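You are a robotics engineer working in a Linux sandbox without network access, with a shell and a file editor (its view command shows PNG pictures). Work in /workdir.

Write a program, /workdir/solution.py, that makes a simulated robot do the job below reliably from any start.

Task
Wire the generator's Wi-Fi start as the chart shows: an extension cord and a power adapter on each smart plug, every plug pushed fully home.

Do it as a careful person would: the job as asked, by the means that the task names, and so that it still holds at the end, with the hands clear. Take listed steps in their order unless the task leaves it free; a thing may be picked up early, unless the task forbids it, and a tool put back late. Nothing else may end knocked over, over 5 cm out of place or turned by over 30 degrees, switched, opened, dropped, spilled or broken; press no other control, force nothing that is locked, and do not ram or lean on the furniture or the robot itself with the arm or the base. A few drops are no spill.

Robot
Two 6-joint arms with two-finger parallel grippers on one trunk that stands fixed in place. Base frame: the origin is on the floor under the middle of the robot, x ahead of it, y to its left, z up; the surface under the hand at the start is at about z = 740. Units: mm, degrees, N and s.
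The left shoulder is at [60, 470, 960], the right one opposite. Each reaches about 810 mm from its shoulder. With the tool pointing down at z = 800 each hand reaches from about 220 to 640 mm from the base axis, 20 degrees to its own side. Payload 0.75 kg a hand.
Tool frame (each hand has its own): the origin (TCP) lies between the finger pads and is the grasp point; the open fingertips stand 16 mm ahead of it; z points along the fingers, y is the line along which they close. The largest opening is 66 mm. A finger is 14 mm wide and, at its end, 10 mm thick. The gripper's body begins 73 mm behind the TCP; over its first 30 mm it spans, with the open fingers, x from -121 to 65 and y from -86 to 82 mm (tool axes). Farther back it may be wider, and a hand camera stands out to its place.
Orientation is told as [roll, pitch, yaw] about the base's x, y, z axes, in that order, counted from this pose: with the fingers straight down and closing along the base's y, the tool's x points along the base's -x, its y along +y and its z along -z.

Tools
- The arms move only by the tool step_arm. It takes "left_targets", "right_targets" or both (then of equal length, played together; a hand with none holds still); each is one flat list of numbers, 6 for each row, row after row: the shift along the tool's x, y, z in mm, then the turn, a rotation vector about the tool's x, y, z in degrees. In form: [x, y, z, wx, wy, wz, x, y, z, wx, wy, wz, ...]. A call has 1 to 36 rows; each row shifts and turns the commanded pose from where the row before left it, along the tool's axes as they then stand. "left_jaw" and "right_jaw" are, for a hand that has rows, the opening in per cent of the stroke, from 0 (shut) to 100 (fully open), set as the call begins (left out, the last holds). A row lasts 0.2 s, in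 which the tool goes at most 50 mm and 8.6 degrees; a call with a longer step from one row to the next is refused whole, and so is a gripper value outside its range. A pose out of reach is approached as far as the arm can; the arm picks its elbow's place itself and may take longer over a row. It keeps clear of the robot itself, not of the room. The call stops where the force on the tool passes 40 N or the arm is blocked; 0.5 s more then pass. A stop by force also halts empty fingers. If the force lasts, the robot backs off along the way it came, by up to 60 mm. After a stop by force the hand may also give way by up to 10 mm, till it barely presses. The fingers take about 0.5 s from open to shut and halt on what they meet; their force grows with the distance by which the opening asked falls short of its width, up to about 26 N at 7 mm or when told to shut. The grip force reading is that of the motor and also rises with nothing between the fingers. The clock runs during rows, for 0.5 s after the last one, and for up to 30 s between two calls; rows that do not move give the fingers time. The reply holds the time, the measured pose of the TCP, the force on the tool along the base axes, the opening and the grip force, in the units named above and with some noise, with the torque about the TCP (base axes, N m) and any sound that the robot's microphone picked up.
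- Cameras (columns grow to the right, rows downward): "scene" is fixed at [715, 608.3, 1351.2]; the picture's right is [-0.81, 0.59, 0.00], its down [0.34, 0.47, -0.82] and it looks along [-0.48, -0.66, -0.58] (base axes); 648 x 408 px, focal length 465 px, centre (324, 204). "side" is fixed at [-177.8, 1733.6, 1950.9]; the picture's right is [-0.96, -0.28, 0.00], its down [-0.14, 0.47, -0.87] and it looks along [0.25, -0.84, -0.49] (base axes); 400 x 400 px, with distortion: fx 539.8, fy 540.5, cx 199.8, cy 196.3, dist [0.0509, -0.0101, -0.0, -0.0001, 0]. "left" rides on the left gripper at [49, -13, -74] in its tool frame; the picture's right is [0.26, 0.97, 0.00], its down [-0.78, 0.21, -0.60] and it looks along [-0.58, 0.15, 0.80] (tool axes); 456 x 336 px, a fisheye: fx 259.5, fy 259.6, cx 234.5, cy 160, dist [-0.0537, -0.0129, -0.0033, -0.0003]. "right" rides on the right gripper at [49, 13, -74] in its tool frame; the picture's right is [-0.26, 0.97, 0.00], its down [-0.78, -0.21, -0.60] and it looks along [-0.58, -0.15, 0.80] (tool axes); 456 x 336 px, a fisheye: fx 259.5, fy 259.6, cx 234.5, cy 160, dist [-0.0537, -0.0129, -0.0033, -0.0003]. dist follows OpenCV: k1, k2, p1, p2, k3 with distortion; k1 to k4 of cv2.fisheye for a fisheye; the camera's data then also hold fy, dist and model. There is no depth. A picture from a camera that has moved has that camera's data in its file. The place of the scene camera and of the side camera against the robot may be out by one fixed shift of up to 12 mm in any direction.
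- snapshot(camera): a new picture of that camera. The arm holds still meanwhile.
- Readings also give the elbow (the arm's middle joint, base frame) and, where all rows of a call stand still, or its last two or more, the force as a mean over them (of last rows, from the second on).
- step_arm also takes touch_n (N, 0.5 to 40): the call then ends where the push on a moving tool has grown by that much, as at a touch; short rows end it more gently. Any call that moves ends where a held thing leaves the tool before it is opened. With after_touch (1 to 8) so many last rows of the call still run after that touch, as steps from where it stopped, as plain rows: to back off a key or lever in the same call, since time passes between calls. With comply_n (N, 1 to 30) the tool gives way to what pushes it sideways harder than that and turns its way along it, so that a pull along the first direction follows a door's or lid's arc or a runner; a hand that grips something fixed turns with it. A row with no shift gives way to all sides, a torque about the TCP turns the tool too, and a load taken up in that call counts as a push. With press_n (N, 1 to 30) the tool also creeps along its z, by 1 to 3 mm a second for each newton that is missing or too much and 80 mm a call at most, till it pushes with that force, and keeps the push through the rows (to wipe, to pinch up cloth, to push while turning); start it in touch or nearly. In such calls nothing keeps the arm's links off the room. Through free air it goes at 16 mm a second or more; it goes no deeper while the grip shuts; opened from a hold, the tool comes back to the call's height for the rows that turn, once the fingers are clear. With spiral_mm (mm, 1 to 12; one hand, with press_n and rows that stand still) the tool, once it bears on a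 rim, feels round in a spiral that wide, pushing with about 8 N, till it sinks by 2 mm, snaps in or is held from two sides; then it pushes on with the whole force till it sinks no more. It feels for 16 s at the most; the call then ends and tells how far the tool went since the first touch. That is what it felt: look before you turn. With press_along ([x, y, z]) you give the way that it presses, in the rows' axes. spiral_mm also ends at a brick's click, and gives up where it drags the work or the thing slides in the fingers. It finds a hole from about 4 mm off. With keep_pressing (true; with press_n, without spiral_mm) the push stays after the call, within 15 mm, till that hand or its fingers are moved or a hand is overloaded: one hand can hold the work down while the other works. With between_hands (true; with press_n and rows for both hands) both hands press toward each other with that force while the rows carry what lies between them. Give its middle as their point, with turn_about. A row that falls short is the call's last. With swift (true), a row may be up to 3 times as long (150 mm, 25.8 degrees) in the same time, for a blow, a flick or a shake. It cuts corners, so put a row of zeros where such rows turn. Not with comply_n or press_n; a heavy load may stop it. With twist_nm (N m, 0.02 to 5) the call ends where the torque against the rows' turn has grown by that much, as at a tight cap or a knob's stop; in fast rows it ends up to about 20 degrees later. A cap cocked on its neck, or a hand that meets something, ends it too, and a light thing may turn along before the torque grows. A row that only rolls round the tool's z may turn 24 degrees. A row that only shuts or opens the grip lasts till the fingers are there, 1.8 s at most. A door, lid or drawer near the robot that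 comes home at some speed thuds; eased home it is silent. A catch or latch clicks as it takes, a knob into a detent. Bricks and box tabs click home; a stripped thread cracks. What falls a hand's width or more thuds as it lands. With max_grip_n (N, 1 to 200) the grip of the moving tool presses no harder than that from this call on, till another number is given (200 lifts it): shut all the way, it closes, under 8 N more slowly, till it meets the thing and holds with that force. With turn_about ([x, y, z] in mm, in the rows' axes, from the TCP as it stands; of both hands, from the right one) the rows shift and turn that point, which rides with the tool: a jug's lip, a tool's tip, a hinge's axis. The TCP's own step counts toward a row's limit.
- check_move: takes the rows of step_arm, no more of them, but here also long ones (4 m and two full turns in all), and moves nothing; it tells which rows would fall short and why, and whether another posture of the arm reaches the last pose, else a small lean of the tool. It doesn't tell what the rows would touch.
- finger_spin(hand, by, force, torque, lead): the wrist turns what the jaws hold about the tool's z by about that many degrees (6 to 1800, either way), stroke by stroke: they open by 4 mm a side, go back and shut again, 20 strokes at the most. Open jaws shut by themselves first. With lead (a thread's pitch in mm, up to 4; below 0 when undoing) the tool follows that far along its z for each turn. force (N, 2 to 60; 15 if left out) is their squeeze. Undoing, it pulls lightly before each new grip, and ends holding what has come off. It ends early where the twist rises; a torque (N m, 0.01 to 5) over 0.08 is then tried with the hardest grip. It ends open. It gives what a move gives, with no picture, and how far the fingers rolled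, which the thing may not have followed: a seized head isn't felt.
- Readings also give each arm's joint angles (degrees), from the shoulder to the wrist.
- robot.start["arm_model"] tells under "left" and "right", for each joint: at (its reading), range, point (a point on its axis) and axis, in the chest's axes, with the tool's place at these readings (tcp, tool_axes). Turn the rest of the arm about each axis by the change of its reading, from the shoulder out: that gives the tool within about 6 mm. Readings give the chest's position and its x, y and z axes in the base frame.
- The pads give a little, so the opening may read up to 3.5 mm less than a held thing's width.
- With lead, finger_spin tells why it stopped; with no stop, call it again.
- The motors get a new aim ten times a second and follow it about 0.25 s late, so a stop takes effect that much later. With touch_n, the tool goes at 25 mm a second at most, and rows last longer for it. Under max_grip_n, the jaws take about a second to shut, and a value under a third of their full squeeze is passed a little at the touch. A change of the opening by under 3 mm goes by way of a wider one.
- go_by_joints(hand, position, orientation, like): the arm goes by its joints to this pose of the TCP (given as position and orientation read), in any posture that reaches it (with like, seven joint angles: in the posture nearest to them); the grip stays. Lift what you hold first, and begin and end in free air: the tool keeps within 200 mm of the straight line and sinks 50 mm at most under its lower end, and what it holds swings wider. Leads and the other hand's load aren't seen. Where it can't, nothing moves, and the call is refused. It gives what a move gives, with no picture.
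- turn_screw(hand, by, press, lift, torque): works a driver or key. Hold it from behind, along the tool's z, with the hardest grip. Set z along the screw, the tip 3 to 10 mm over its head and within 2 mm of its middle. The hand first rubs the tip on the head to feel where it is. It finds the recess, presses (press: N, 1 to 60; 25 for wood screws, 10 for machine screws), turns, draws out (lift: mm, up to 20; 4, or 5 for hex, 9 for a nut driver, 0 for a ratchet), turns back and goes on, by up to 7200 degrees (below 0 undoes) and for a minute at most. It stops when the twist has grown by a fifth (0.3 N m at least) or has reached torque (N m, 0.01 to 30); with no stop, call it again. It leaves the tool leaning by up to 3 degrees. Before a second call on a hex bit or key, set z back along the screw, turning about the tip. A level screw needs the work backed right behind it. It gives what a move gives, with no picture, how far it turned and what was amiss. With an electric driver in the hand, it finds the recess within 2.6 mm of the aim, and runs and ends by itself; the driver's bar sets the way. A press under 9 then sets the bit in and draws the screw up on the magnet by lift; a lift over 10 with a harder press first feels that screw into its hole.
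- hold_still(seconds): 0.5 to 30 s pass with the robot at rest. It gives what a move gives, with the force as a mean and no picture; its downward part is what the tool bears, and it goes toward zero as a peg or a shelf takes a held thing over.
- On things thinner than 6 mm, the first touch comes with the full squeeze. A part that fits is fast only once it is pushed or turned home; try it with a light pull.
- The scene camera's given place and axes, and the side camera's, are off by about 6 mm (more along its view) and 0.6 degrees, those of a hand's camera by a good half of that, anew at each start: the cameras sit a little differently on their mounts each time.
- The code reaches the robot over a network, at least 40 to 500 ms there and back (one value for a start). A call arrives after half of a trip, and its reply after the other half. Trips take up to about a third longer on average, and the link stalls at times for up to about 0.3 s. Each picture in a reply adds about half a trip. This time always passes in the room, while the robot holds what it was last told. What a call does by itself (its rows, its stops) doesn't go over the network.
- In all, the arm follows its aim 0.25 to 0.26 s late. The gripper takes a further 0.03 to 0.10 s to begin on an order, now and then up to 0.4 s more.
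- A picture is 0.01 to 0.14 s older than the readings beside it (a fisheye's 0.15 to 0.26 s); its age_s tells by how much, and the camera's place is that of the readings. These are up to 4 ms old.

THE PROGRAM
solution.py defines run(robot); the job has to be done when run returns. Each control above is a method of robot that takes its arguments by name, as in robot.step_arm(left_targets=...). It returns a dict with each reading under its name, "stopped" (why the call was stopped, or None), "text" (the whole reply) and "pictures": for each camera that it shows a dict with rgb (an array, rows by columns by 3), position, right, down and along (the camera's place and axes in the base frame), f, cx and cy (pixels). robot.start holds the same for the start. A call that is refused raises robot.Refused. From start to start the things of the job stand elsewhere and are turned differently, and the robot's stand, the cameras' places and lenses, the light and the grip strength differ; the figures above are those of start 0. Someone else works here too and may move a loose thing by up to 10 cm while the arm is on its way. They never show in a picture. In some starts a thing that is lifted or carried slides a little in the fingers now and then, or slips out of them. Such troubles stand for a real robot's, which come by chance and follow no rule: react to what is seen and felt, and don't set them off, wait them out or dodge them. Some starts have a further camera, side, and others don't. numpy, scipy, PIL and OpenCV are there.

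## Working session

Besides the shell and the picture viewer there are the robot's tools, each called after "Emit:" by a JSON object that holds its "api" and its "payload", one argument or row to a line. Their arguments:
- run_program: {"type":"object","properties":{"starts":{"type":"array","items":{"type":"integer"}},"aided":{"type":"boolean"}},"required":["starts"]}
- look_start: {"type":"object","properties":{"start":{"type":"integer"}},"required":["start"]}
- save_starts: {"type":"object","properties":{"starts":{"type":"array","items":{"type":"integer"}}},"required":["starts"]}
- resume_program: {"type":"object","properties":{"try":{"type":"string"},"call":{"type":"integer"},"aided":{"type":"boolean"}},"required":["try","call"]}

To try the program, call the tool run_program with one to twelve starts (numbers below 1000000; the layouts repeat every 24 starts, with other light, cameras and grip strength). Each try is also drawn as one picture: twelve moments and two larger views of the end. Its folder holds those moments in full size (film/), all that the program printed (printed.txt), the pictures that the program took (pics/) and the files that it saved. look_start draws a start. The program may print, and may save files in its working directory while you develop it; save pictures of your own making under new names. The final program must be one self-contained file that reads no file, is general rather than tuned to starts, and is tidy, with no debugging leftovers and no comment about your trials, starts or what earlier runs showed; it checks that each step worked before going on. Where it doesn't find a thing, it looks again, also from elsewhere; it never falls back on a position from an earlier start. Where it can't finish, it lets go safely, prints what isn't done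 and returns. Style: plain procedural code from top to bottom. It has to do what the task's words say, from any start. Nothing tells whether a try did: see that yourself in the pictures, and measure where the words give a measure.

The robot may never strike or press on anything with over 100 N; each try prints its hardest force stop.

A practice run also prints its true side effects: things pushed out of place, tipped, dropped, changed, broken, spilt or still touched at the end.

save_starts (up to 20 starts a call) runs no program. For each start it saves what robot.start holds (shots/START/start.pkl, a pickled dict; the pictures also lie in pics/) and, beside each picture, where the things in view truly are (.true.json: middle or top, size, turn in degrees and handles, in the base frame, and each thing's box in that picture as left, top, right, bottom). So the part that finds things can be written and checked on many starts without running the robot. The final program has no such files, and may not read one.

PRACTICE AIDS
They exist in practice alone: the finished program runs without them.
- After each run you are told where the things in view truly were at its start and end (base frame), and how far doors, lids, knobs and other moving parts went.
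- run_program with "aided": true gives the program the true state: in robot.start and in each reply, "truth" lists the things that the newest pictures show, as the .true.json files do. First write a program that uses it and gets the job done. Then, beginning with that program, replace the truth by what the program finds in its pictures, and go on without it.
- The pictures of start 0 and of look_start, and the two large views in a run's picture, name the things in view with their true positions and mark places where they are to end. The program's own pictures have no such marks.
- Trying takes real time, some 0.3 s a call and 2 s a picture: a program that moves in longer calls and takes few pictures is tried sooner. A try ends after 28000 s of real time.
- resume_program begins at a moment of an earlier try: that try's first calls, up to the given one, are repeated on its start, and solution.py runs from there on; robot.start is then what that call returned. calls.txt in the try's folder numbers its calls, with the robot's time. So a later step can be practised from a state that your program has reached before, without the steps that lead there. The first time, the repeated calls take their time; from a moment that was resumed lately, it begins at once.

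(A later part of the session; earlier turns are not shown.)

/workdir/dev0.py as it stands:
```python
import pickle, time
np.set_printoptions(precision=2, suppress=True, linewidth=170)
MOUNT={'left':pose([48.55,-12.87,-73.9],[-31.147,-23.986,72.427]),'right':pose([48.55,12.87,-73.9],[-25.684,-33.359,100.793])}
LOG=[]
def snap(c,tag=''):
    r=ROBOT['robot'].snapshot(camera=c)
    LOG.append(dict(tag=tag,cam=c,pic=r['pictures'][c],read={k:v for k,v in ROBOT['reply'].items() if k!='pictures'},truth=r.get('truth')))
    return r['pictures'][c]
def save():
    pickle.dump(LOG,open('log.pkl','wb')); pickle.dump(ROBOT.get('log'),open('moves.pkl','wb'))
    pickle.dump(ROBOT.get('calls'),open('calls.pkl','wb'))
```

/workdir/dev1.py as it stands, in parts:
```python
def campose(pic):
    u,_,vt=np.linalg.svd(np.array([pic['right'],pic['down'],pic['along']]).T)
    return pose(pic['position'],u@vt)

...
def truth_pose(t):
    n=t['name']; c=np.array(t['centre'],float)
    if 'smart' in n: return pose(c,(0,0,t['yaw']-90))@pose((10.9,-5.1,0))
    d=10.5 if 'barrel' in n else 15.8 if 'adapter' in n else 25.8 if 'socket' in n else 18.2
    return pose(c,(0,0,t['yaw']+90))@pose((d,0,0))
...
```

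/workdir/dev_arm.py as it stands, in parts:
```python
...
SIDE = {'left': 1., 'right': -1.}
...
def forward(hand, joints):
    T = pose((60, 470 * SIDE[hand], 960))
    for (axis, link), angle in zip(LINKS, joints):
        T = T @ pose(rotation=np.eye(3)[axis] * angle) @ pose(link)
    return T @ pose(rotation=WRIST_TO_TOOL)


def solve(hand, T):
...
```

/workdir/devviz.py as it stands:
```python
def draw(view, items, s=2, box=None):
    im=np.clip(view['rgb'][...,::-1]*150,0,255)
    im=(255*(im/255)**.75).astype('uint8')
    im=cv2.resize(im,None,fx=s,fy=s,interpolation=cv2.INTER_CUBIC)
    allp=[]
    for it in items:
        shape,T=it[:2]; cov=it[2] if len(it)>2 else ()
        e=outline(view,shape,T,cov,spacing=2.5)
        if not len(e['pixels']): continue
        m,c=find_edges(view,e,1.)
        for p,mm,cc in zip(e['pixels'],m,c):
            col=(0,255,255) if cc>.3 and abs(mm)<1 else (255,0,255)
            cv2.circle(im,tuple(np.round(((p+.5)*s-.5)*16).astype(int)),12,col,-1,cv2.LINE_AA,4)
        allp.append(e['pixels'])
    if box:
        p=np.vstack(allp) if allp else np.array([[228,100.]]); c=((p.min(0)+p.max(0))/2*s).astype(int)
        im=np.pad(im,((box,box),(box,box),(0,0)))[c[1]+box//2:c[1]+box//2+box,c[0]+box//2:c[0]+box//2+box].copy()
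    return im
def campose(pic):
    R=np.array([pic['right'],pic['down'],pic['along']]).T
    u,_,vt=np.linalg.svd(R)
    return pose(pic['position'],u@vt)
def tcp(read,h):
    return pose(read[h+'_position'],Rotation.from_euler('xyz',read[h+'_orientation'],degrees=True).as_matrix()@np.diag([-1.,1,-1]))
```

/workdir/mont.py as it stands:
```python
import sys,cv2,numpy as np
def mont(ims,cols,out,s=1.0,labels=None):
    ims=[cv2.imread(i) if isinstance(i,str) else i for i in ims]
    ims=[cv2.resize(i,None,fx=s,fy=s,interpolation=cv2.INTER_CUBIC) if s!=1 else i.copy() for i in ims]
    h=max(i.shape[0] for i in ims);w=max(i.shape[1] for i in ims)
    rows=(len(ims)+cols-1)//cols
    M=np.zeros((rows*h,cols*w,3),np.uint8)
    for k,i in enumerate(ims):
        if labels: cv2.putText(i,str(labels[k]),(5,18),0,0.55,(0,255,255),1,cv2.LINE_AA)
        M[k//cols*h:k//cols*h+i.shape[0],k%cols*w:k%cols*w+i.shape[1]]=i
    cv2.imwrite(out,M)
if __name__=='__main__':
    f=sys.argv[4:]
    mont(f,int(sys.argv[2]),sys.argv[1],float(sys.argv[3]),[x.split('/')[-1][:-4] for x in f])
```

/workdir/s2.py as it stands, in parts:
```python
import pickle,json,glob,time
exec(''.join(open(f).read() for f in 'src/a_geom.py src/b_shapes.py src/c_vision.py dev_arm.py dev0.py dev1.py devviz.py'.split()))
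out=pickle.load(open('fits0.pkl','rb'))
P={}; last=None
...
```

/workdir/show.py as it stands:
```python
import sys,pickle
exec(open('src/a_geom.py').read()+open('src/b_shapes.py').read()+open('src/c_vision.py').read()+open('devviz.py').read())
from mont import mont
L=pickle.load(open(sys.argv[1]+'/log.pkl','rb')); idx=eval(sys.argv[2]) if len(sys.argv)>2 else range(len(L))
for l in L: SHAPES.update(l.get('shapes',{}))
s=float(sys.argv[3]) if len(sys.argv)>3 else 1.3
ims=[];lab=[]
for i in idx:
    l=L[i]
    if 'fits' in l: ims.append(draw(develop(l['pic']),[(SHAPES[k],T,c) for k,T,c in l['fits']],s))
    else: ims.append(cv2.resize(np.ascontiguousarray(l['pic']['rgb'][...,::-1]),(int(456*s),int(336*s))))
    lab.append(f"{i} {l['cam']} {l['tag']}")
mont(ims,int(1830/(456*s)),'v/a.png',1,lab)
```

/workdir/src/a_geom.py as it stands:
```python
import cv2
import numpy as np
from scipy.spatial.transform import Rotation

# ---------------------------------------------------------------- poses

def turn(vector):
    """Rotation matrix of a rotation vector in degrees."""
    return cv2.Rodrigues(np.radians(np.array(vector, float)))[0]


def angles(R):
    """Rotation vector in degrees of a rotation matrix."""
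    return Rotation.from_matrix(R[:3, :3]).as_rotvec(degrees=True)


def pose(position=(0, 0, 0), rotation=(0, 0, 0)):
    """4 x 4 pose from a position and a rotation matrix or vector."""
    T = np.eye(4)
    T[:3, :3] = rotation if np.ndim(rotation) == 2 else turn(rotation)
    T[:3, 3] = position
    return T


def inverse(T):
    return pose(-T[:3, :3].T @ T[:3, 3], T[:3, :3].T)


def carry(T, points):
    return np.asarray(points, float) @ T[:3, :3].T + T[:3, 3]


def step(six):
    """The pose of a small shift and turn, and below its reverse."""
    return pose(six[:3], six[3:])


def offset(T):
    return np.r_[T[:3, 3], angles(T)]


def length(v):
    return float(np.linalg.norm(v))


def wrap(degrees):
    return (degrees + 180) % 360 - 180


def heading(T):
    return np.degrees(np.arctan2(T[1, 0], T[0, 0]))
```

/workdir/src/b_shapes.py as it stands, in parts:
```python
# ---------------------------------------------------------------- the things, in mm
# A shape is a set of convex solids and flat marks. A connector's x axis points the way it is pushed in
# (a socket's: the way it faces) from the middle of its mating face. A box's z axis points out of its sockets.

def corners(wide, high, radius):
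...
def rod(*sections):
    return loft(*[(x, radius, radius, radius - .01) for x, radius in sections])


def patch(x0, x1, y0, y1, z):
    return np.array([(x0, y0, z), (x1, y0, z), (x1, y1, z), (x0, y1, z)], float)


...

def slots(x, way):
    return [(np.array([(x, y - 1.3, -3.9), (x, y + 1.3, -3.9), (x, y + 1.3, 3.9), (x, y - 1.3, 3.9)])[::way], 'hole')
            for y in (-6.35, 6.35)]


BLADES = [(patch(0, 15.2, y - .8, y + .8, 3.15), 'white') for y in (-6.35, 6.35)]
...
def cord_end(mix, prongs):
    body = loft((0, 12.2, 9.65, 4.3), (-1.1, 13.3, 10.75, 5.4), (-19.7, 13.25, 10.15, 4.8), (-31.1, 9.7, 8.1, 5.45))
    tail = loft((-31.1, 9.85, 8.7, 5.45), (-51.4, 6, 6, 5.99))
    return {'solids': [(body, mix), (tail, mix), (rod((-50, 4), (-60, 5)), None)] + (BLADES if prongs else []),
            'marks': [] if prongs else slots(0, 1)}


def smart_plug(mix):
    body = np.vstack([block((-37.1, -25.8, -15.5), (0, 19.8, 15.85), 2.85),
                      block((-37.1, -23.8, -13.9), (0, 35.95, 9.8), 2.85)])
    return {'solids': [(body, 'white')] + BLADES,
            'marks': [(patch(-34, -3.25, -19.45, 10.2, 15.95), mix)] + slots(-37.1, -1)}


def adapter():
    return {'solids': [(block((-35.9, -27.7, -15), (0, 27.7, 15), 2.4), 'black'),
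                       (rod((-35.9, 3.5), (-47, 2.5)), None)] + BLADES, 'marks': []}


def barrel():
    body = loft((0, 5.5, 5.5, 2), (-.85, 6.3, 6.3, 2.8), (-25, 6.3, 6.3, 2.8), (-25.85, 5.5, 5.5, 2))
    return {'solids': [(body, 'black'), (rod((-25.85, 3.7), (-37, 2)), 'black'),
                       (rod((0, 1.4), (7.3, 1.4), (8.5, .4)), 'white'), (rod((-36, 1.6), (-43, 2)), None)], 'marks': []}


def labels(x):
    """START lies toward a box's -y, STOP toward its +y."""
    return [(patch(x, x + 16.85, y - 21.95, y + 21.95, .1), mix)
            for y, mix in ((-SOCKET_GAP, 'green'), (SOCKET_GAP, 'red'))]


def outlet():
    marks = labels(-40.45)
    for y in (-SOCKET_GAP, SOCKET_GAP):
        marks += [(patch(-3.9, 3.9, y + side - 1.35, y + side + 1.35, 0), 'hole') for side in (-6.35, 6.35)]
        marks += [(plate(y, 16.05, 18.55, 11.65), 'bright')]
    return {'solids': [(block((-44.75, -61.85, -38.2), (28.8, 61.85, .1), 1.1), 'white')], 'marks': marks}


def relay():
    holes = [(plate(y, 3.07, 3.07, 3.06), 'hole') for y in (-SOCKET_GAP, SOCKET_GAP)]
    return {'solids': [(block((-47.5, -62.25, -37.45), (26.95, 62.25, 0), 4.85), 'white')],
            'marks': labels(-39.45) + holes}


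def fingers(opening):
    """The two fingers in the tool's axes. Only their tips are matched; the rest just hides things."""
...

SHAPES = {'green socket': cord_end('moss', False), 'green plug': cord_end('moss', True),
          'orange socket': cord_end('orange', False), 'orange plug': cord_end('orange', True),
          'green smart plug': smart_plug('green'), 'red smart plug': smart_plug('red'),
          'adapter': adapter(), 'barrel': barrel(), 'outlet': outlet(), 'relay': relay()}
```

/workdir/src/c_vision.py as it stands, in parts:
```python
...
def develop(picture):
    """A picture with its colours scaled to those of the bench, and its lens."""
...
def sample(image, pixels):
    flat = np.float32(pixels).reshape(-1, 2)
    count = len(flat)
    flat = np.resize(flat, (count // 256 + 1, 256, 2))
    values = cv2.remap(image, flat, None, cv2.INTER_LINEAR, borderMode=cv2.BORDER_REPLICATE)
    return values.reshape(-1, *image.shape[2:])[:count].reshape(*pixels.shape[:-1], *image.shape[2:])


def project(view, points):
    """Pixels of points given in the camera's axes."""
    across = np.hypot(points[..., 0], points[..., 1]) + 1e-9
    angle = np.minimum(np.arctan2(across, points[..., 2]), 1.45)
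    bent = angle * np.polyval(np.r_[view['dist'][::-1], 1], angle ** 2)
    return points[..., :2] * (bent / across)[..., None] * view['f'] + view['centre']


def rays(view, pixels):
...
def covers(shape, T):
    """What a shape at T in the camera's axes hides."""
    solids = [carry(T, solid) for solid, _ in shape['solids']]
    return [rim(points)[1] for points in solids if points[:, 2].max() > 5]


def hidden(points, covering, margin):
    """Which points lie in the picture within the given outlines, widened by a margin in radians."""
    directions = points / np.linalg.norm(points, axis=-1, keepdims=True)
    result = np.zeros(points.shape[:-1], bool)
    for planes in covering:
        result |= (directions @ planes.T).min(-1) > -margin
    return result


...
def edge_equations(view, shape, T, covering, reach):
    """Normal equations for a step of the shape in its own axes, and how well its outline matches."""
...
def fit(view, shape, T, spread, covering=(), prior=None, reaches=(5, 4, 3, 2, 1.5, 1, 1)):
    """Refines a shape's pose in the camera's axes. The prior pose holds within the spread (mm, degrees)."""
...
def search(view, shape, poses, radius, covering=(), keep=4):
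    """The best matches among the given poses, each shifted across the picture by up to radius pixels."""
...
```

```bash
cd /workdir && python3 show.py runs/022_start0 "[0,1,2,5,8,9,10,13,16,17,18,19]" 1.0
```

```text
(no output)
```

View /workdir/v/a.png

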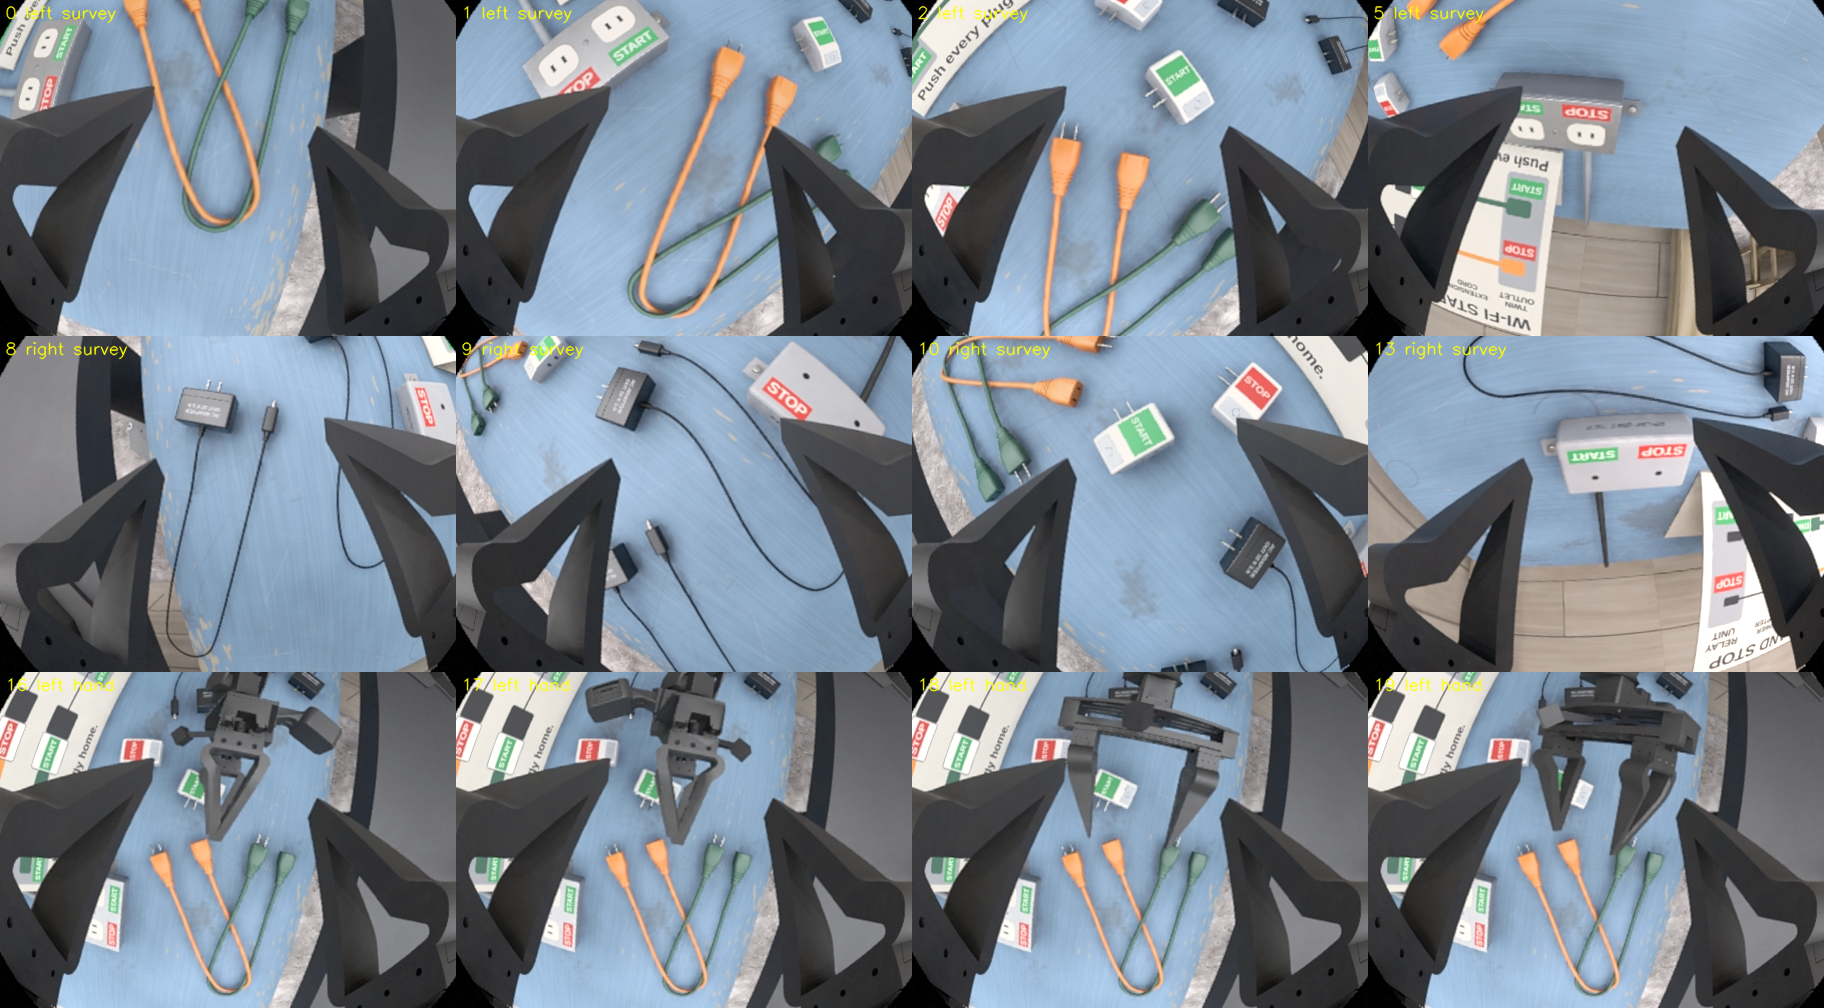

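```bash
cd /workdir && cat > s3.py <<'E'
import pickle
exec(''.join(open(f).read() for f in 'src/a_geom.py src/b_shapes.py src/c_vision.py dev_arm.py dev0.py dev1.py devviz.py'.split()))
L=pickle.load(open('runs/022_start0/log.pkl','rb')); ims=[]
for i,plane in ((16,'xz'),(17,'xz'),(18,'yz')):
    l=L[i]; v=develop(l['pic']); cam=tcp(l['read'],'left')@l['mount']; T0=inverse(cam)@l['other']
    F=fingers(66.2); C=search(v,F,[T0],24,keep=1); r=fit(v,F,C[0],[15,15,15,2,2,2],prior=T0); T=r['T']; print(offset(inverse(T0)@T),r['match'],inverse(T)[:3,3])
    a,z=np.meshgrid(np.arange(-140,100,.4),np.arange(-200,40,.4))
    P=np.stack([a,0*a,z] if plane=='xz' else [0*a-5,a+20,z],-1)
    im=sample(v['rgb'],project(v,carry(T,P))); im=(255*np.clip(im[...,::-1]/1.6,0,1)**.6).astype('uint8').copy()
    o=0 if plane=='xz' else 20
    for t in range(-200,140,20):
        cv2.line(im,(int((t-o+140)/.4),0),(int((t-o+140)/.4),600),(0,255,255) if t==0 else (0,140,140),1); cv2.putText(im,str(t),(int((t-o+140)/.4),595),0,.4,(0,0,255))
        cv2.line(im,(0,int((t+200)/.4)),(600,int((t+200)/.4)),(0,255,255) if t==0 else (0,140,140),1); cv2.putText(im,str(t),(0,int((t+200)/.4)),0,.4,(0,0,255))
    ims.append(im)
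cv2.imwrite('v/a.png',np.hstack(ims))
E
python3 s3.py
```

```text
[-8.61 -3.91  0.68 -0.11  0.55 -1.15] 0.9057390283604622 [  26.56 -243.89    0.67]
[ 8.11  3.69  0.47 -0.32  2.77 -0.66] 0.9585992495268615 [-22.46 244.35   0.47]
[-1.85 -7.97  2.16  2.53 -0.62 -0.19] 0.8058110844766996 [219.57  18.72 -44.33]
```

View /workdir/v/a.png

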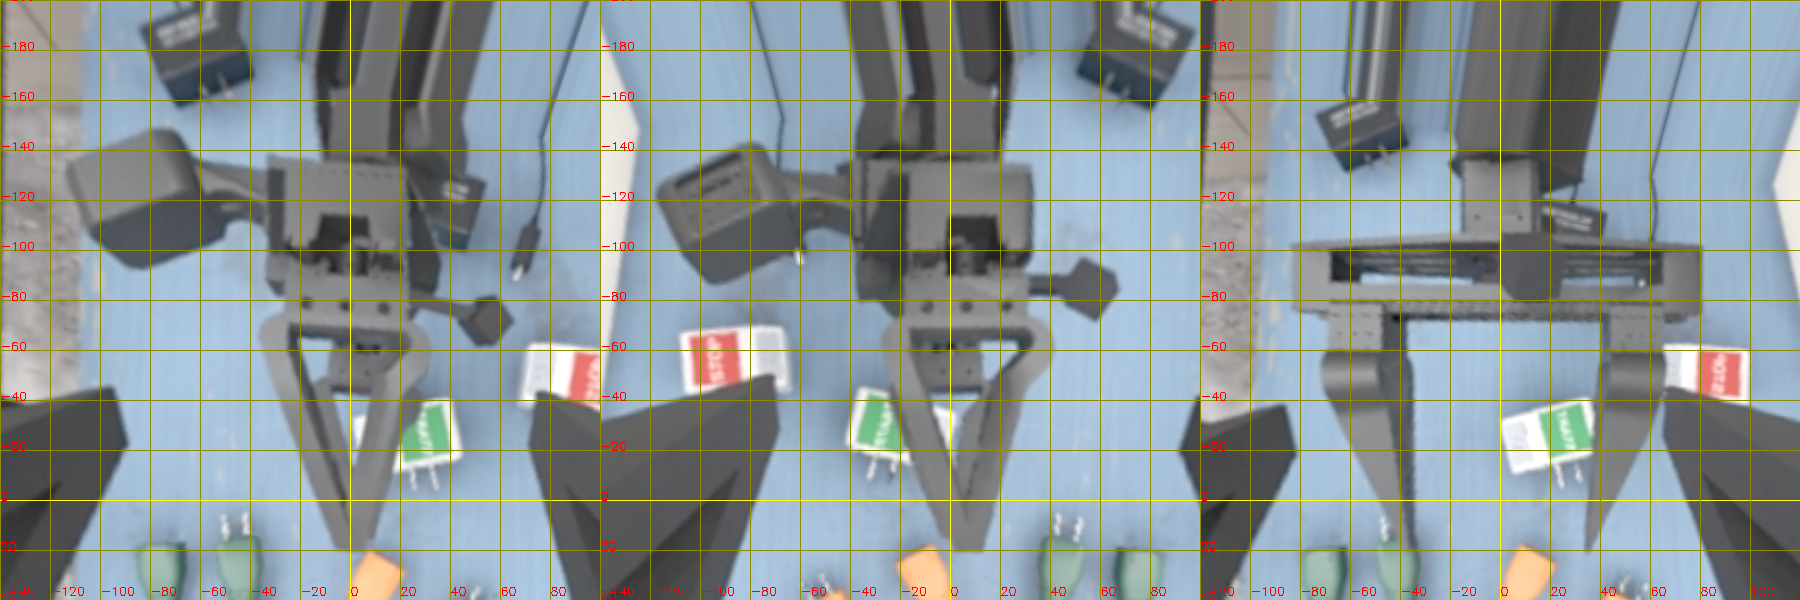

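```bash
cd /workdir && cat > s4.py <<'E'
import pickle,json,glob
from scipy.optimize import least_squares
exec(''.join(open(f).read() for f in 'src/a_geom.py src/b_shapes.py src/c_vision.py dev_arm.py dev0.py dev1.py devviz.py'.split()))
NAME={'short orange cord socket':'orange socket','short orange cord plug':'orange plug','short green cord socket':'green socket','short green cord plug':'green plug','power adapter':'adapter','barrel plug':'barrel','green taped smart plug':'green smart plug','red taped smart plug':'red smart plug'}
for s in (0,3,10,15):
    TR={}
    for f in glob.glob(f'shots/{s}/pics/*.true.json'):
        for t in json.load(open(f))['things']:
            if t['name'] in NAME and abs(t['tilt']-90)<1.5 and t['centre'][2]<(752 if 'cord' in t['name'] else 760) and not (s==15 and 'orange' in t['name']): TR[t['name'],tuple(t['centre'])]=t
    L=pickle.load(open(f'runs/022_start{s}/log.pkl','rb'))
    for h in SIDE:
        D=[]
        for i,l in enumerate(L):
            if l['cam']!=h or l['tag']!='survey': continue
            v=develop(l['pic']); R=tcp(l['read'],h); cam=R@l['mount']; cov=covers(fingers(66.2),inverse(l['mount']))
            for t in TR.values():
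                k=NAME[t['name']]; W=truth_pose(t); T0=inverse(cam)@W
                if T0[2,3]<30 or length(T0[:3,3])>330: continue
                C=search(v,SHAPES[k],[T0],30,cov,keep=1)
                if not C: continue
                r=fit(v,SHAPES[k],C[0],[30,30,30,4,4,6],cov,prior=T0)
                if r['match']>.75 and r['share']>.8: D.append((i,solve(h,R),l['mount'],r['T'],W))
        def res(p,mode):
            out=[]
            for i,q,M,T,W in D:
                A=forward(h,q+p[:6])@M if mode!='tool' else forward(h,q)@step(p[:6])@M
                if mode=='both': A=A@step(np.r_[0,0,0,p[6:9]])
                c=carry(A@T,(-15,0,0))-carry(W,(-15,0,0)); out.append(c*[1,1,.5])
            return np.r_[np.ravel(out),p*.3]
        print(s,h,len(D),'raw %.1f'%np.sqrt(np.mean(res(np.zeros(6),'j')[:-6]**2)),end=' ')
        for mode,n in (('joint',6),('tool',6),('both',9)):
            r=least_squares(res,np.zeros(n),args=(mode,),loss='soft_l1'); print(mode,r.x.round(1),'%.1f'%np.sqrt(np.mean(r.fun[:-n]**2)),end=' ')
        print()
E
python3 s4.py
```

```text
0 left 15 raw 1.4 joint [-0.2 -0.6  0.6  0.6 -0.4 -0.1] 0.7 tool [ 0.9  1.7 -1.4  0.3 -0.6  0.5] 0.8 both [-0.2 -0.6  0.7  0.4 -0.5  0.8 -0.1  0.4 -0.6] 0.7 
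0 right 20 raw 5.5 joint [ 0.1  0.5 -0.6 -1.7  1.6 -0.2] 1.1 tool [-3.5 -6.1  1.8  0.6 -0.9 -2.5] 2.9 both [ 0.1  0.5 -0.5 -1.6  1.5  0.4 -0.   0.2 -0.5] 1.1 
3 left 24 raw 3.4 joint [ 0.9  0.  -0.3 -1.4  1.6  1. ] 0.8 tool [-1.8  1.3 -3.1 -0.5  0.8  0.4] 2.7 both [ 0.9  0.  -0.2 -1.5  1.4  2.1 -0.1  0.6 -0.7] 0.8 
3 right 16 raw 3.8 joint [-0.7  0.4 -0.5  1.   1.4  1.6] 2.1 tool [-2.  -2.  -0.5 -0.2  1.   1.6] 3.1 both [-0.9  0.4 -0.5  1.4  1.2  0.8 -0.3 -0.4  0.3] 2.1 
10 left 11 raw 2.8 joint [ 0.4 -0.6  0.5 -1.5 -0.  -1.3] 1.5 tool [ 4.  -1.1 -2.2 -0.2 -0.2 -2.2] 1.5 both [ 0.4 -0.7  0.7 -1.5 -0.4  0.6  0.1  0.9 -1.1] 1.4 
10 right 13 raw 2.7 joint [-0.5 -0.6  0.5  0.9  0.1 -2.4] 1.2 tool [ 0.5 -0.4 -3.  -0.4  0.1 -1.8] 1.5 both [-0.5 -0.5  0.4  1.   0.1 -4.  -0.1 -0.6  1.1] 1.1 
15 left 16 raw 4.3 joint [-0.4  0.5 -0.6  2.   1.3 -1.4] 0.7 tool [-3.1  3.   2.1 -0.3 -1.4  0.3] 1.6 both [-0.4  0.5 -0.7  1.9  1.3 -2.4 -0.2 -0.4  0.9] 0.6 
15 right 15 raw 2.7 joint [ 0.9 -0.2  0.6 -2.4 -1.3  1. ] 0.7 tool [-0.9 -2.5  1.9 -1.  -0.8 -1.1] 2.0 both [ 0.9 -0.1  0.4 -2.4 -1.1 -0.6 -0.1 -0.5  1.4] 0.6 
```

```bash
cd /workdir && cat > s5.py <<'E'
import pickle,json,glob
exec(''.join(open(f).read() for f in 'src/a_geom.py src/b_shapes.py src/c_vision.py dev_arm.py dev0.py dev1.py devviz.py'.split()))
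from mont import mont
ims=[]
for s in (0,10,15):
    t=[t for f in glob.glob(f'shots/{s}/pics/*.true.json') for t in json.load(open(f))['things'] if 'chart' in t['name']][0]
    W=pose(t['centre'][:2]+[740],(0,0,t['yaw']+90)); print(t)
    st=pickle.load(open(f'shots/{s}/start.pkl','rb'))
    for c in ('scene','side'):
        if c not in st['pictures']: continue
        p=st['pictures'][c]; im=cv2.resize(np.ascontiguousarray(p['rgb'][...,::-1]),None,fx=1,fy=1); T=inverse(campose(p))@W
        px=lambda P:tuple((carry(T,P)[:2]/carry(T,P)[2]*p['f']+[p['cx'],p['cy']]).astype(int))
        for y in (-210,210):
            for d,col in ((96,(0,0,255)),(0,(0,255,0))): cv2.line(im,px((-96,y,0)),px((d,y,265)),col)
            cv2.line(im,px((-96,y,0)),px((96,y,0)),(255,0,0))
        cv2.line(im,px((-96,-210,0)),px((-96,210,0)),(255,0,0))
        ims.append(im)
mont(ims,3,'v/a.png')
E
python3 s5.py
```

```text
{'name': 'wiring chart', 'centre': [710.0, -22.0, 873.0], 'size': [420.0, 193.0, 265.0], 'yaw': -95.0, 'tilt': 0, 'foot_top_z': [740.0, 1005.0], 'box': [68, 143, 159, 254]}
{'name': 'wiring chart', 'centre': [731.0, 24.0, 873.0], 'size': [420.0, 193.0, 265.0], 'yaw': -102.0, 'tilt': 0, 'foot_top_z': [740.0, 1005.0], 'box': [-7, 55, 168, 241]}
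{'name': 'wiring chart', 'centre': [717.0, -52.0, 873.0], 'size': [420.0, 193.0, 265.0], 'yaw': -76.0, 'tilt': 0, 'foot_top_z': [740.0, 1005.0], 'box': [72, 139, 198, 243]}
```

View /workdir/v/a.png

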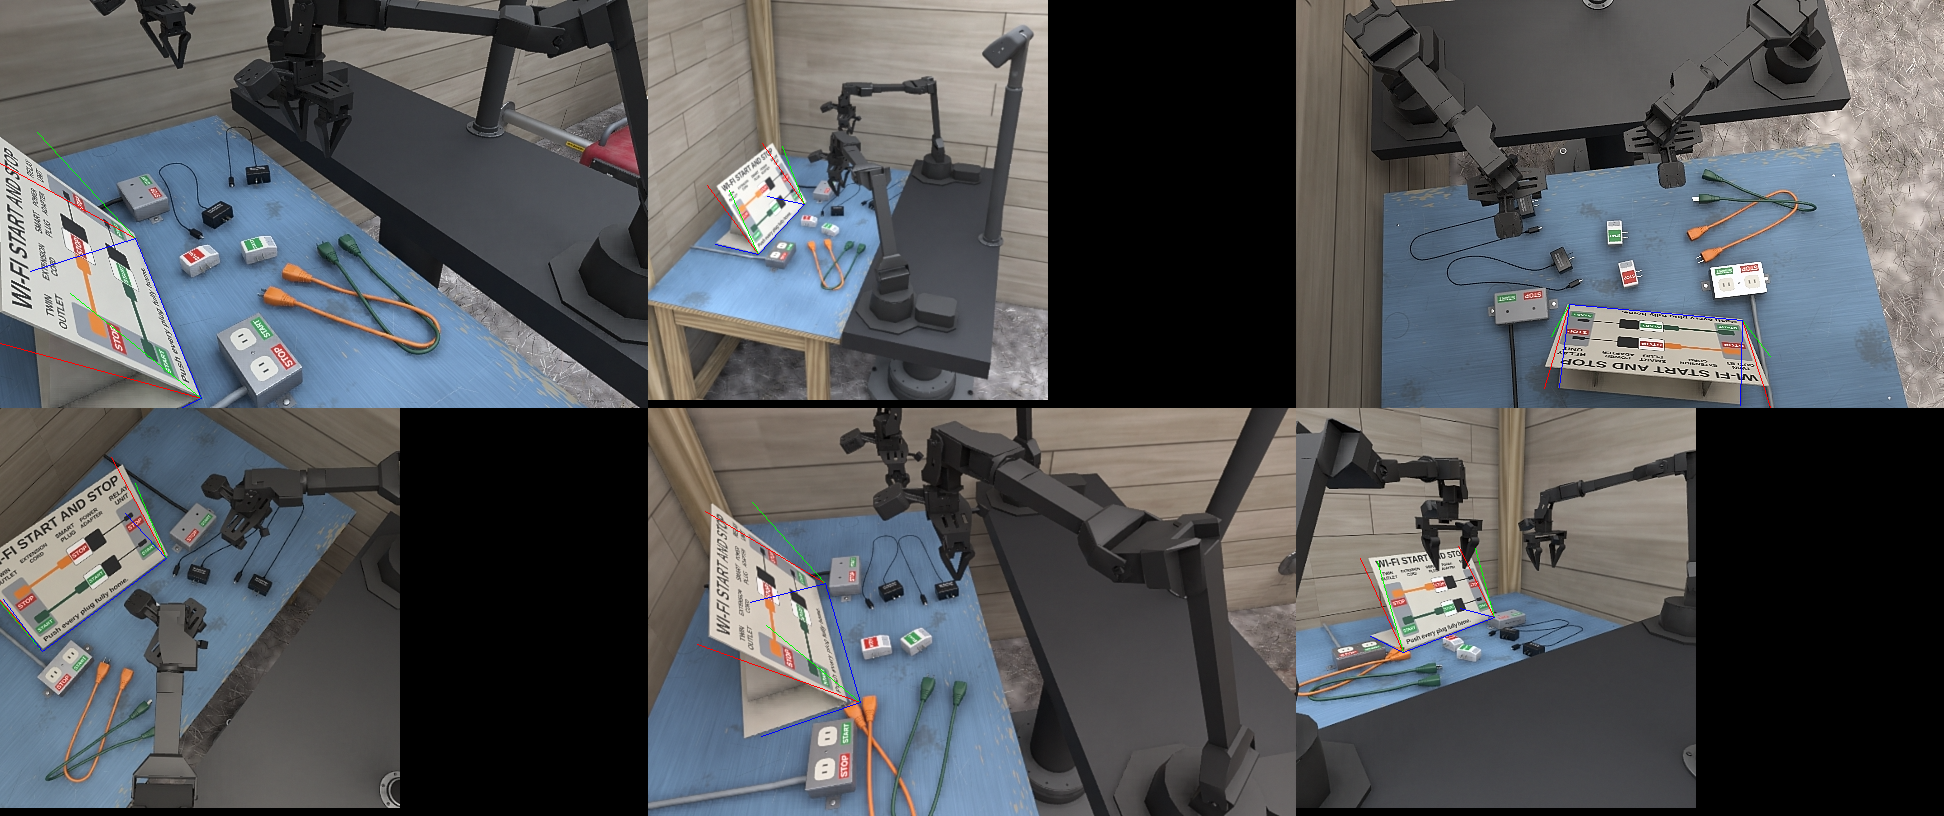

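```bash
cd /workdir && python3 - <<'E'
s=open('src/b_shapes.py').read()
s=s.replace('''# A shape is a set of convex solids and flat marks. A connector's x axis points the way it is pushed in
# (a socket's: the way it faces) from the middle of its mating face. A box's z axis points out of its sockets.
''','''# A shape is a set of convex solids and flat marks, with spots that show (1) or lack (-1) a material when it lies flat.
# A connector's x axis points the way it is pushed in (a socket's: the way it faces) from the middle of its
# mating face. A box's z axis points out of its sockets.
''')
s=s.replace('''def slots(x, way):''','''def spots(material, sign, xs, ys, z):
    return [((x, y, z), material, sign) for x in xs for y in ys]


def slots(x, way):''')
s=s.replace('''            'marks': [] if prongs else slots(0, 1)}''','''            'marks': [] if prongs else slots(0, 1), 'rest': 10.5,
            'spots': spots(mix, 1, (-4, -11, -18, -25), (-7, 0, 7), 3) + spots(mix, 1, (-32, -39, -46), (0,), 3)
            + spots(mix, -1, (-4, -18), (-20, 20), 3) + spots(mix, -1, (-44, -56), (-14, 14), 3)
            + spots(mix, -1, (8,), (-9, 0, 9), 3)}''')
s=s.replace('''            'marks': [(patch(-34, -3.25, -19.45, 10.2, 15.95), mix)] + slots(-37.1, -1)}''','''            'marks': [(patch(-34, -3.25, -19.45, 10.2, 15.95), mix)] + slots(-37.1, -1), 'rest': 15.5,
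            'spots': spots(mix, 1, (-30, -25, -12, -7), (-15, -5, 6), 15)
            + spots('white', 1, (-30, -18, -7), (15, 22, 29), 15) + spots('bench', 1, (-52, 14), (-18, 22), 0)
            + spots('bench', 1, (-18,), (-38, 48), 0)}''')
s=s.replace('''                       (rod((-35.9, 3.5), (-47, 2.5)), None)] + BLADES, 'marks': []}''','''                       (rod((-35.9, 3.5), (-47, 2.5)), None)] + BLADES, 'marks': [], 'rest': 15.,
            'spots': spots('black', 1, (-32, -18, -4), (-24, -10, 10, 24), 3) + spots('black', 1, (-42, -47), (0,), 3)
            + spots('black', -1, (-47, 11), (-20, 20), 3) + spots('black', -1, (-28, -8), (-39, 39), 3)
            + spots('black', -1, (8, 13), (0,), 3)}''')
s=s.replace('''(rod((-36, 1.6), (-43, 2)), None)], 'marks': []}''','''(rod((-36, 1.6), (-43, 2)), None)],
            'marks': [], 'rest': 6.4,
            'spots': spots('black', 1, (-3, -9, -16, -22), (-3, 3), 2) + spots('black', 1, (-29, -34), (0,), 2)
            + spots('black', -1, (-4, -14, -24), (-12, 12), 2) + spots('black', -1, (-36,), (-9, 9), 2)
            + spots('black', -1, (6, 11), (0,), 2)}''')
s=s.replace('''def outlet():''','''def label_spots(x):
    return (spots('green', 1, (x + 2.5, x + 14.5), (-49, -37, -25, -13), 0)
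            + spots('red', 1, (x + 2.5, x + 14.5), (13, 25, 37, 49), 0) + spots('bench', -1, (-15, 20), (-54, 0, 54), 0))


def outlet():''')
s=s.replace('''1.1), 'white')], 'marks': marks}''','''1.1), 'white')], 'marks': marks,
            'rest': 38.2, 'spots': label_spots(-40.45)}''')
s=s.replace('''            'marks': labels(-39.45) + holes}''','''            'marks': labels(-39.45) + holes, 'rest': 37.45, 'spots': label_spots(-39.45)}


def chart():
    """The easel, from the middle of its lower front edge."""
    across = range(-195, 196, 30)
    return {'solids': [(np.array([(x, y, z) for x, z in ((0, 0), (153, 265), (193, 0)) for y in (-210., 210)]), None)],
            'marks': [], 'rest': 0.,
            'spots': spots('card', 1, (4,), across, 7) + spots('card', -1, (-7,), across, 0)
            + [spot for z in (7, 40, 80) for spot in spots('card', 1, (.58 * z,), (-203, -190, 190, 203), z)
               + spots('card', -1, (.58 * z,), (-230, -217, 217, 230), z)]}''')
s=s[:s.index('SHAPES = ')]+'''SHAPES = {'green socket': cord_end('moss', False), 'green plug': cord_end('moss', True),
          'orange socket': cord_end('orange', False), 'orange plug': cord_end('orange', True),
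          'green smart plug': smart_plug('green'), 'red smart plug': smart_plug('red'),
          'adapter': adapter(), 'barrel': barrel(), 'outlet': outlet(), 'relay': relay(), 'chart': chart()}
'''
open('src/b_shapes.py','w').write(s)
E
cat > src/d_detect.py <<'E'


# ---------------------------------------------------------------- finding shapes on the bench

BENCH = 740.
CELL = 3.
GRID = np.stack(np.meshgrid(np.arange(150, 801, CELL), np.arange(-600, 541, CELL), indexing='ij'), -1)


def materials(view):
    """For each material, where the picture shows it."""
    if 'materials' not in view:
        r, g, b = cv2.split(np.log(cv2.GaussianBlur(view['rgb'], (0, 0), .6) + .05))
        warm, sunny, light = r - g, g - b, (r + g + b) / 3
        greenish = (sunny - warm > .22) & (warm < -.08) & (sunny > .02)
        plain = (abs(warm) < .16) & (abs(sunny) < .2) & (warm + sunny > -.24)
        view['materials'] = {
            'orange': (warm > .1) & (sunny > .25), 'red': (warm > .22) & (sunny < .25),
            'green': greenish & (g > -.1), 'moss': greenish & (g < .3), 'white': plain & (light > .15),
            'black': (light < -.75) & ~greenish | plain & (light < -.05),
            'card': (abs(warm - .03) < .1) & (abs(sunny - .12) < .17) & (light > -.15),
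            'bench': (warm + sunny < -.24) & (sunny < -.05) & (light > -.75)}
    return view['materials']


def plan_view(view, material, height):
    """A map of the plane at this height: 1 where it shows the material, -1 where not, 0 where it is out of sight."""
    if height not in view['maps']:
        seen = carry(inverse(view['camera']), np.dstack([GRID, np.full(GRID.shape[:2], BENCH + height)]))
        pixels = project(view, seen)
        view['maps'][height] = pixels, (sample(view['masked'], pixels) == 0) & (seen[..., 2] > 30)
    pixels, shown = view['maps'][height]
    return np.int8(shown) * (2 * np.int8(sample(np.uint8(materials(view)[material]), pixels)) - 1)


def tally(view, shape, yaws):
    """How well the shape's spots agree with the picture, from -1 to 1, for each yaw and cell of the grid."""
    pad = int(max(length(point) for point, _, _ in shape['spots']) / CELL) + 2
    planes = {key: np.pad(plan_view(view, key[0], key[1] + shape['rest']), pad)
              for key in {(material, point[2]) for point, material, _ in shape['spots']}}
    scores = np.zeros((len(yaws), *GRID.shape[:2]), np.int8)
    for score, yaw in zip(scores, yaws):
        R = turn((0, 0, yaw))
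        for point, material, sign in shape['spots']:
            i, j = np.round((R @ point)[:2] / CELL).astype(int) + pad
            score += sign * planes[material, point[2]][i:i + score.shape[0], j:j + score.shape[1]]
    return scores / np.float32(len(shape['spots']))


def candidates(view, shape, count):
    """Poses in which the shape may lie, by its colours."""
    yaws = np.arange(0, 360, 10)
    scores = tally(view, shape, yaws)
    for _ in range(count):
        k, i, j = np.unravel_index(np.argmax(scores), scores.shape)
        if scores[k, i, j] < .4:
            return
        yield pose((*GRID[i, j], BENCH + shape['rest']), (0, 0, yaws[k]))
        scores[np.arange(k - 4, k + 5) % len(yaws), max(i - 7, 0):i + 8, max(j - 7, 0):j + 8] = 0


def colour_share(view, shape, T):
    """The share of the shape's visible coloured spots that show their material."""
    points, names = zip(*[spot[:2] for spot in shape['spots'] if spot[2] > 0 and spot[1] != 'bench'])
    pixels = project(view, carry(T, points))
    right = [sample(np.uint8(materials(view)[name]), pixel[None])[0] for name, pixel in zip(names, pixels)]
    shown = sample(view['masked'], pixels) == 0
    return np.sum(right * shown) / max(shown.sum(), 1)


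def refine(view, shape, guess, radius, spread, turns=((0, 0, 0),), covering=()):
    """The best fit of a shape near a guess in the base frame, searched within a radius in pixels."""
    start = inverse(view['camera']) @ guess
    covering = view['covering'] + list(covering)
    poses = [start @ pose(rotation=vector) for vector in turns]
    if radius:
        poses = search(view, shape, poses, radius, covering, keep=2)
    fits = [fit(view, shape, T, spread, covering) for T in poses]
    best = max(fits, key=lambda found: found['match'], default={'T': start, 'match': 0., 'share': 0.})
    return {**best, 'pose': view['camera'] @ best['T'], 'view': view}


def prong_match(found):
    """How well a pair of prongs matches the picture in front of a cord's end."""
    view = found['view']
    covering = view['covering'] + covers(SHAPES['green socket'], found['T'])
    return edge_equations(view, {'solids': BLADES, 'marks': []}, found['T'], covering, 1.)[2:]


def detect(view, kind, count=5):
    """Everything in the picture that looks like this kind of thing, the best match first."""
    shape = SHAPES[kind]
    cord = kind.endswith('socket')
    turns = [(roll, 0, yaw) for yaw in (-8, 0, 8) for roll in ((0, 90) if cord else (0,))]
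    fits = [refine(view, shape, guess, 8, (12, 12, 12, 10 if cord else 3, 5 if cord else 3, 12), turns)
            for guess in candidates(view, shape, count)]
    results = []
    for found in sorted(fits, key=lambda found: -found['match']):
        found['colour'] = colour_share(view, shape, found['T'])
        if (found['match'] > .4 and found['share'] > .6 and found['colour'] > .5
                and all(length(middle(kind, found['pose']) - middle(kind, other['pose'])) > 18 for other in results)):
            results.append(found)
    return results


def middle(kind, T):
    return carry(T, SHAPES[kind]['solids'][0][0].mean(0))
E
cat > s6.py <<'E'
import pickle,json,glob,time,sys
exec(''.join(open(f).read() for f in 'src/a_geom.py src/b_shapes.py src/c_vision.py src/d_detect.py dev_arm.py dev0.py dev1.py devviz.py'.split()))
NAME={'short orange cord socket':'orange socket','short orange cord plug':'orange plug','short green cord socket':'green socket','short green cord plug':'green plug','power adapter':'adapter','barrel plug':'barrel','green taped smart plug':'green smart plug','red taped smart plug':'red smart plug'}
def prep(pic,R,mount):
    v=develop(pic); v['camera']=R@mount; v['covering']=covers(fingers(66.2),inverse(mount))
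    px=np.dstack(np.indices(v['blank'].shape)[::-1]); v['masked']=np.uint8(hidden(rays(v,px),v['covering'],.015))|v['blank']
    return v
M={(o['s'],o['h']):o['mount'] for o in pickle.load(open('fits0.pkl','rb'))}
out=[]
for s in range(int(sys.argv[1]),40,2):
    TR={}
    for f in glob.glob(f'shots/{s}/pics/*.true.json'):
        for t in json.load(open(f))['things']: TR[t['name'],tuple(t['centre'])]=t
    st=pickle.load(open(f'shots/{s}/start.pkl','rb'))
    V=[prep(st['pictures'][h],tcp(st,h),M[s,h]) for h in SIDE]
    for f in glob.glob(f'runs/022_start{s}/log.pkl'):
        V+=[prep(l['pic'],tcp(l['read'],l['cam']),l['mount']) for l in pickle.load(open(f,'rb')) if l['tag']=='survey']
    for i,v in enumerate(V):
        for k in ('green socket','orange socket','green smart plug','red smart plug','adapter','barrel','outlet','relay'):
            for r in detect(v,k):
                best=None
                for t in TR.values():
                    n=NAME.get(t['name'],'')
                    if n==k or (k.endswith('socket') and n==k.replace('socket','plug')):
                        W=truth_pose(t); d=length(middle(k,W)-middle(k,r['pose'])); a=abs(wrap(heading(W)-heading(r['pose'])))
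                        if d<40 and (best is None or d<best[1]): best=(n,d,a)
                out.append(dict(s=s,i=i,k=k,m=r['match'],sh=r['share'],c=r['colour'],W=r['pose'],dist=length(r['T'][:3,3]),true=best,pr=prong_match(r) if 'socket' in k else None))
    yaws=np.arange(-30,31,2); S=sum(tally(v,SHAPES['chart'],yaws) for v in V[:2]); k,i,j=np.unravel_index(np.argmax(S),S.shape)
    t=[t for t in TR.values() if 'chart' in t['name']]
    if t: W=pose(t[0]['centre'],(0,0,t[0]['yaw']+90))@pose((-96,0,0)); print(s,'chart %.2f'%S.max(),(GRID[i,j]-W[:2,3]).round(),round(yaws[k]-heading(W)),end='; ')
pickle.dump(out,open(f'det{sys.argv[1]}.pkl','wb'))
E
export OMP_NUM_THREADS=1; time (python3 s6.py 0 & python3 s6.py 1; wait)
cat > s7.py <<'E'
import pickle,numpy as np
np.set_printoptions(precision=2,suppress=True,linewidth=170)
O=pickle.load(open('det0.pkl','rb'))+pickle.load(open('det1.pkl','rb'))
for k in dict.fromkeys(o['k'] for o in O):
    R=[o for o in O if o['k']==k]
    if k in('outlet','relay'):
        for o in R: o['true']=(k,0,0) if (o['W'][1,3]>0)==(k=='outlet') and abs(o['W'][1,3])>110 else None
    T=[o for o in R if o['true'] and o['true'][2]<25]; X=[o for o in R if o['true'] and o['true'][2]>=25]; F=[o for o in R if not o['true']]
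    print(k,'true',len(T),np.percentile([o['m'] for o in T],[0,5,25,50]),'turned',[(o['s'],o['i'],round(o['m'],2),round(o['true'][2])) for o in sorted(X,key=lambda o:-o['m'])[:5]],'\n    false',len(F),[(o['s'],o['i'],round(o['m'],2),round(o['c'],1),*o['W'][:2,3].round()) for o in sorted(F,key=lambda o:-o['m'])[:5]])
    if 'socket' in k:
        for e in('plug','socket'): print('   prongs',e,np.percentile([o['pr'][0] for o in T if o['true'][0].endswith(e) and o['m']>.7 and o['pr'][1]>.7],[0,5,25,50,75,95,100]))
E
python3 s7.py | sed 's/np.float64//g'
```

```text
11 chart 0.65 [33. 19.] 6; 15 chart 0.71 [-6.  0.] 0; 23 chart 0.79 [-15.  -7.] 6; 39 chart 0.71 [-15.  -3.] 2; 0 chart 0.79 [-2.  5.] 1; 10 chart 0.79 [14. -5.] -2; 14 chart 0.83 [32. -0.] -1; 18 chart 0.73 [ 24. -31.] 1; 24 chart 0.73 [ 4. -1.] 3; 26 chart 0.77 [-21. -10.] 1; green socket true 106 [0.45 0.61 0.76 0.9 ] turned [(10, 9, (0.98), 87), (10, 0, (0.97), 86), (10, 2, (0.96), 89), (10, 2, (0.96), 87), (10, 9, (0.94), 86)] 
    false 65 [(17, 1, (0.97), (1.0), (331.0), (-20.0)), (17, 1, (0.93), (1.0), (388.0), (-8.0)), (39, 0, (0.86), (1.0), (690.0), (93.0)), (25, 0, (0.83), (1.0), (734.0), (112.0)), (36, 0, (0.82), (1.0), (723.0), (160.0))]
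   prongs plug [0.69 0.7  0.76 0.82 0.85 0.93 0.97]
   prongs socket [0.   0.   0.   0.   0.01 0.02 0.02]
orange socket true 145 [0.54 0.58 0.75 0.96] turned [(15, 3, (0.97), 178), (15, 3, (0.92), 176), (15, 8, (0.81), 179), (15, 13, (0.69), 179), (39, 0, (0.63), 171)] 
    false 5 [(39, 0, (0.73), (1.0), (515.0), (111.0)), (15, 0, (0.73), (1.0), (519.0), (115.0)), (16, 0, (0.51), (1.0), (317.0), (82.0)), (16, 0, (0.47), (1.0), (372.0), (57.0)), (15, 9, (0.43), (0.7), (538.0), (211.0))]
   prongs plug [0.51 0.51 0.52 0.59 0.67 0.85 0.86]
   prongs socket [0.   0.   0.   0.   0.   0.22 0.54]
green smart plug true 83 [0.43 0.63 0.75 0.89] turned [] 
    false 11 [(10, 0, (0.49), (1.0), (765.0), (1.0)), (36, 1, (0.49), (1.0), (766.0), (-20.0)), (3, 0, (0.43), (0.5), (790.0), (98.0)), (9, 1, (0.42), (0.7), (685.0), (-332.0)), (12, 1, (0.42), (1.0), (767.0), (-28.0))]
adapter true 90 [0.46 0.79 0.89 0.92] turned [(10, 4, (0.95), 178), (16, 0, (0.89), 177), (14, 1, (0.73), 180), (29, 0, (0.48), 92), (17, 0, (0.47), 92)] 
    false 44 [(17, 1, (0.92), (1.0), (359.0), (-253.0)), (17, 1, (0.87), (1.0), (486.0), (-138.0)), (2, 1, (0.75), (1.0), (772.0), (-172.0)), (10, 0, (0.7), (1.0), (755.0), (-53.0)), (18, 0, (0.69), (1.0), (774.0), (-95.0))]
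outlet true 52 [0.58 0.64 0.68 0.73] turned [] 
    false 49 [(0, 15, (0.62), (1.0), (554.0), (-318.0)), (36, 1, (0.61), (1.0), (556.0), (-284.0)), (3, 1, (0.6), (1.0), (610.0), (-258.0)), (12, 1, (0.6), (1.0), (557.0), (-288.0)), (7, 1, (0.59), (1.0), (535.0), (-369.0))]
relay true 50 [0.72 0.76 0.8  0.86] turned [] 
    false 45 [(3, 3, (0.75), (1.0), (599.0), (249.0)), (15, 3, (0.74), (1.0), (601.0), (252.0)), (0, 3, (0.73), (1.0), (548.0), (200.0)), (0, 2, (0.69), (1.0), (544.0), (201.0)), (10, 3, (0.68), (1.0), (600.0), (246.0))]
red smart plug true 39 [0.63 0.7  0.81 0.85] turned [(33, 1, (0.65), 176), (20, 1, (0.65), 180), (14, 0, (0.5), 179), (0, 12, (0.43), 92), (15, 7, (0.42), 78)] 
    false 13 [(38, 0, (0.6), (0.6), (651.0), (-16.0)), (0, 6, (0.54), (0.8), (203.0), (229.0)), (3, 6, (0.48), (0.9), (226.0), (239.0)), (0, 17, (0.47), (0.7), (530.0), (-295.0)), (0, 15, (0.47), (0.6), (516.0), (-286.0))]
barrel true 104 [0.44 0.83 0.95 0.97] turned [(10, 4, (0.98), 178), (10, 15, (0.78), 90), (0, 11, (0.61), 90), (24, 1, (0.49), 157)] 
    false 122 [(17, 1, (0.96), (1.0), (427.0), (-245.0)), (17, 1, (0.94), (1.0), (542.0), (-107.0)), (15, 7, (0.74), (1.0), (671.0), (310.0)), (11, 1, (0.73), (1.0), (644.0), (-346.0)), (1, 0, (0.72), (0.6), (624.0), (171.0))]<string>:314: RuntimeWarning: Mean of empty slice.
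numpy/_core/_methods.py:144: RuntimeWarning: invalid value encountered in scalar divide
  ret = ret.dtype.type(ret / rcount)
<string>:314: RuntimeWarning: Mean of empty slice.
numpy/_core/_methods.py:144: RuntimeWarning: invalid value encountered in scalar divide
  ret = ret.dtype.type(ret / rcount)

real	3m52.514s
user	7m35.426s
sys	0m1.393s
```

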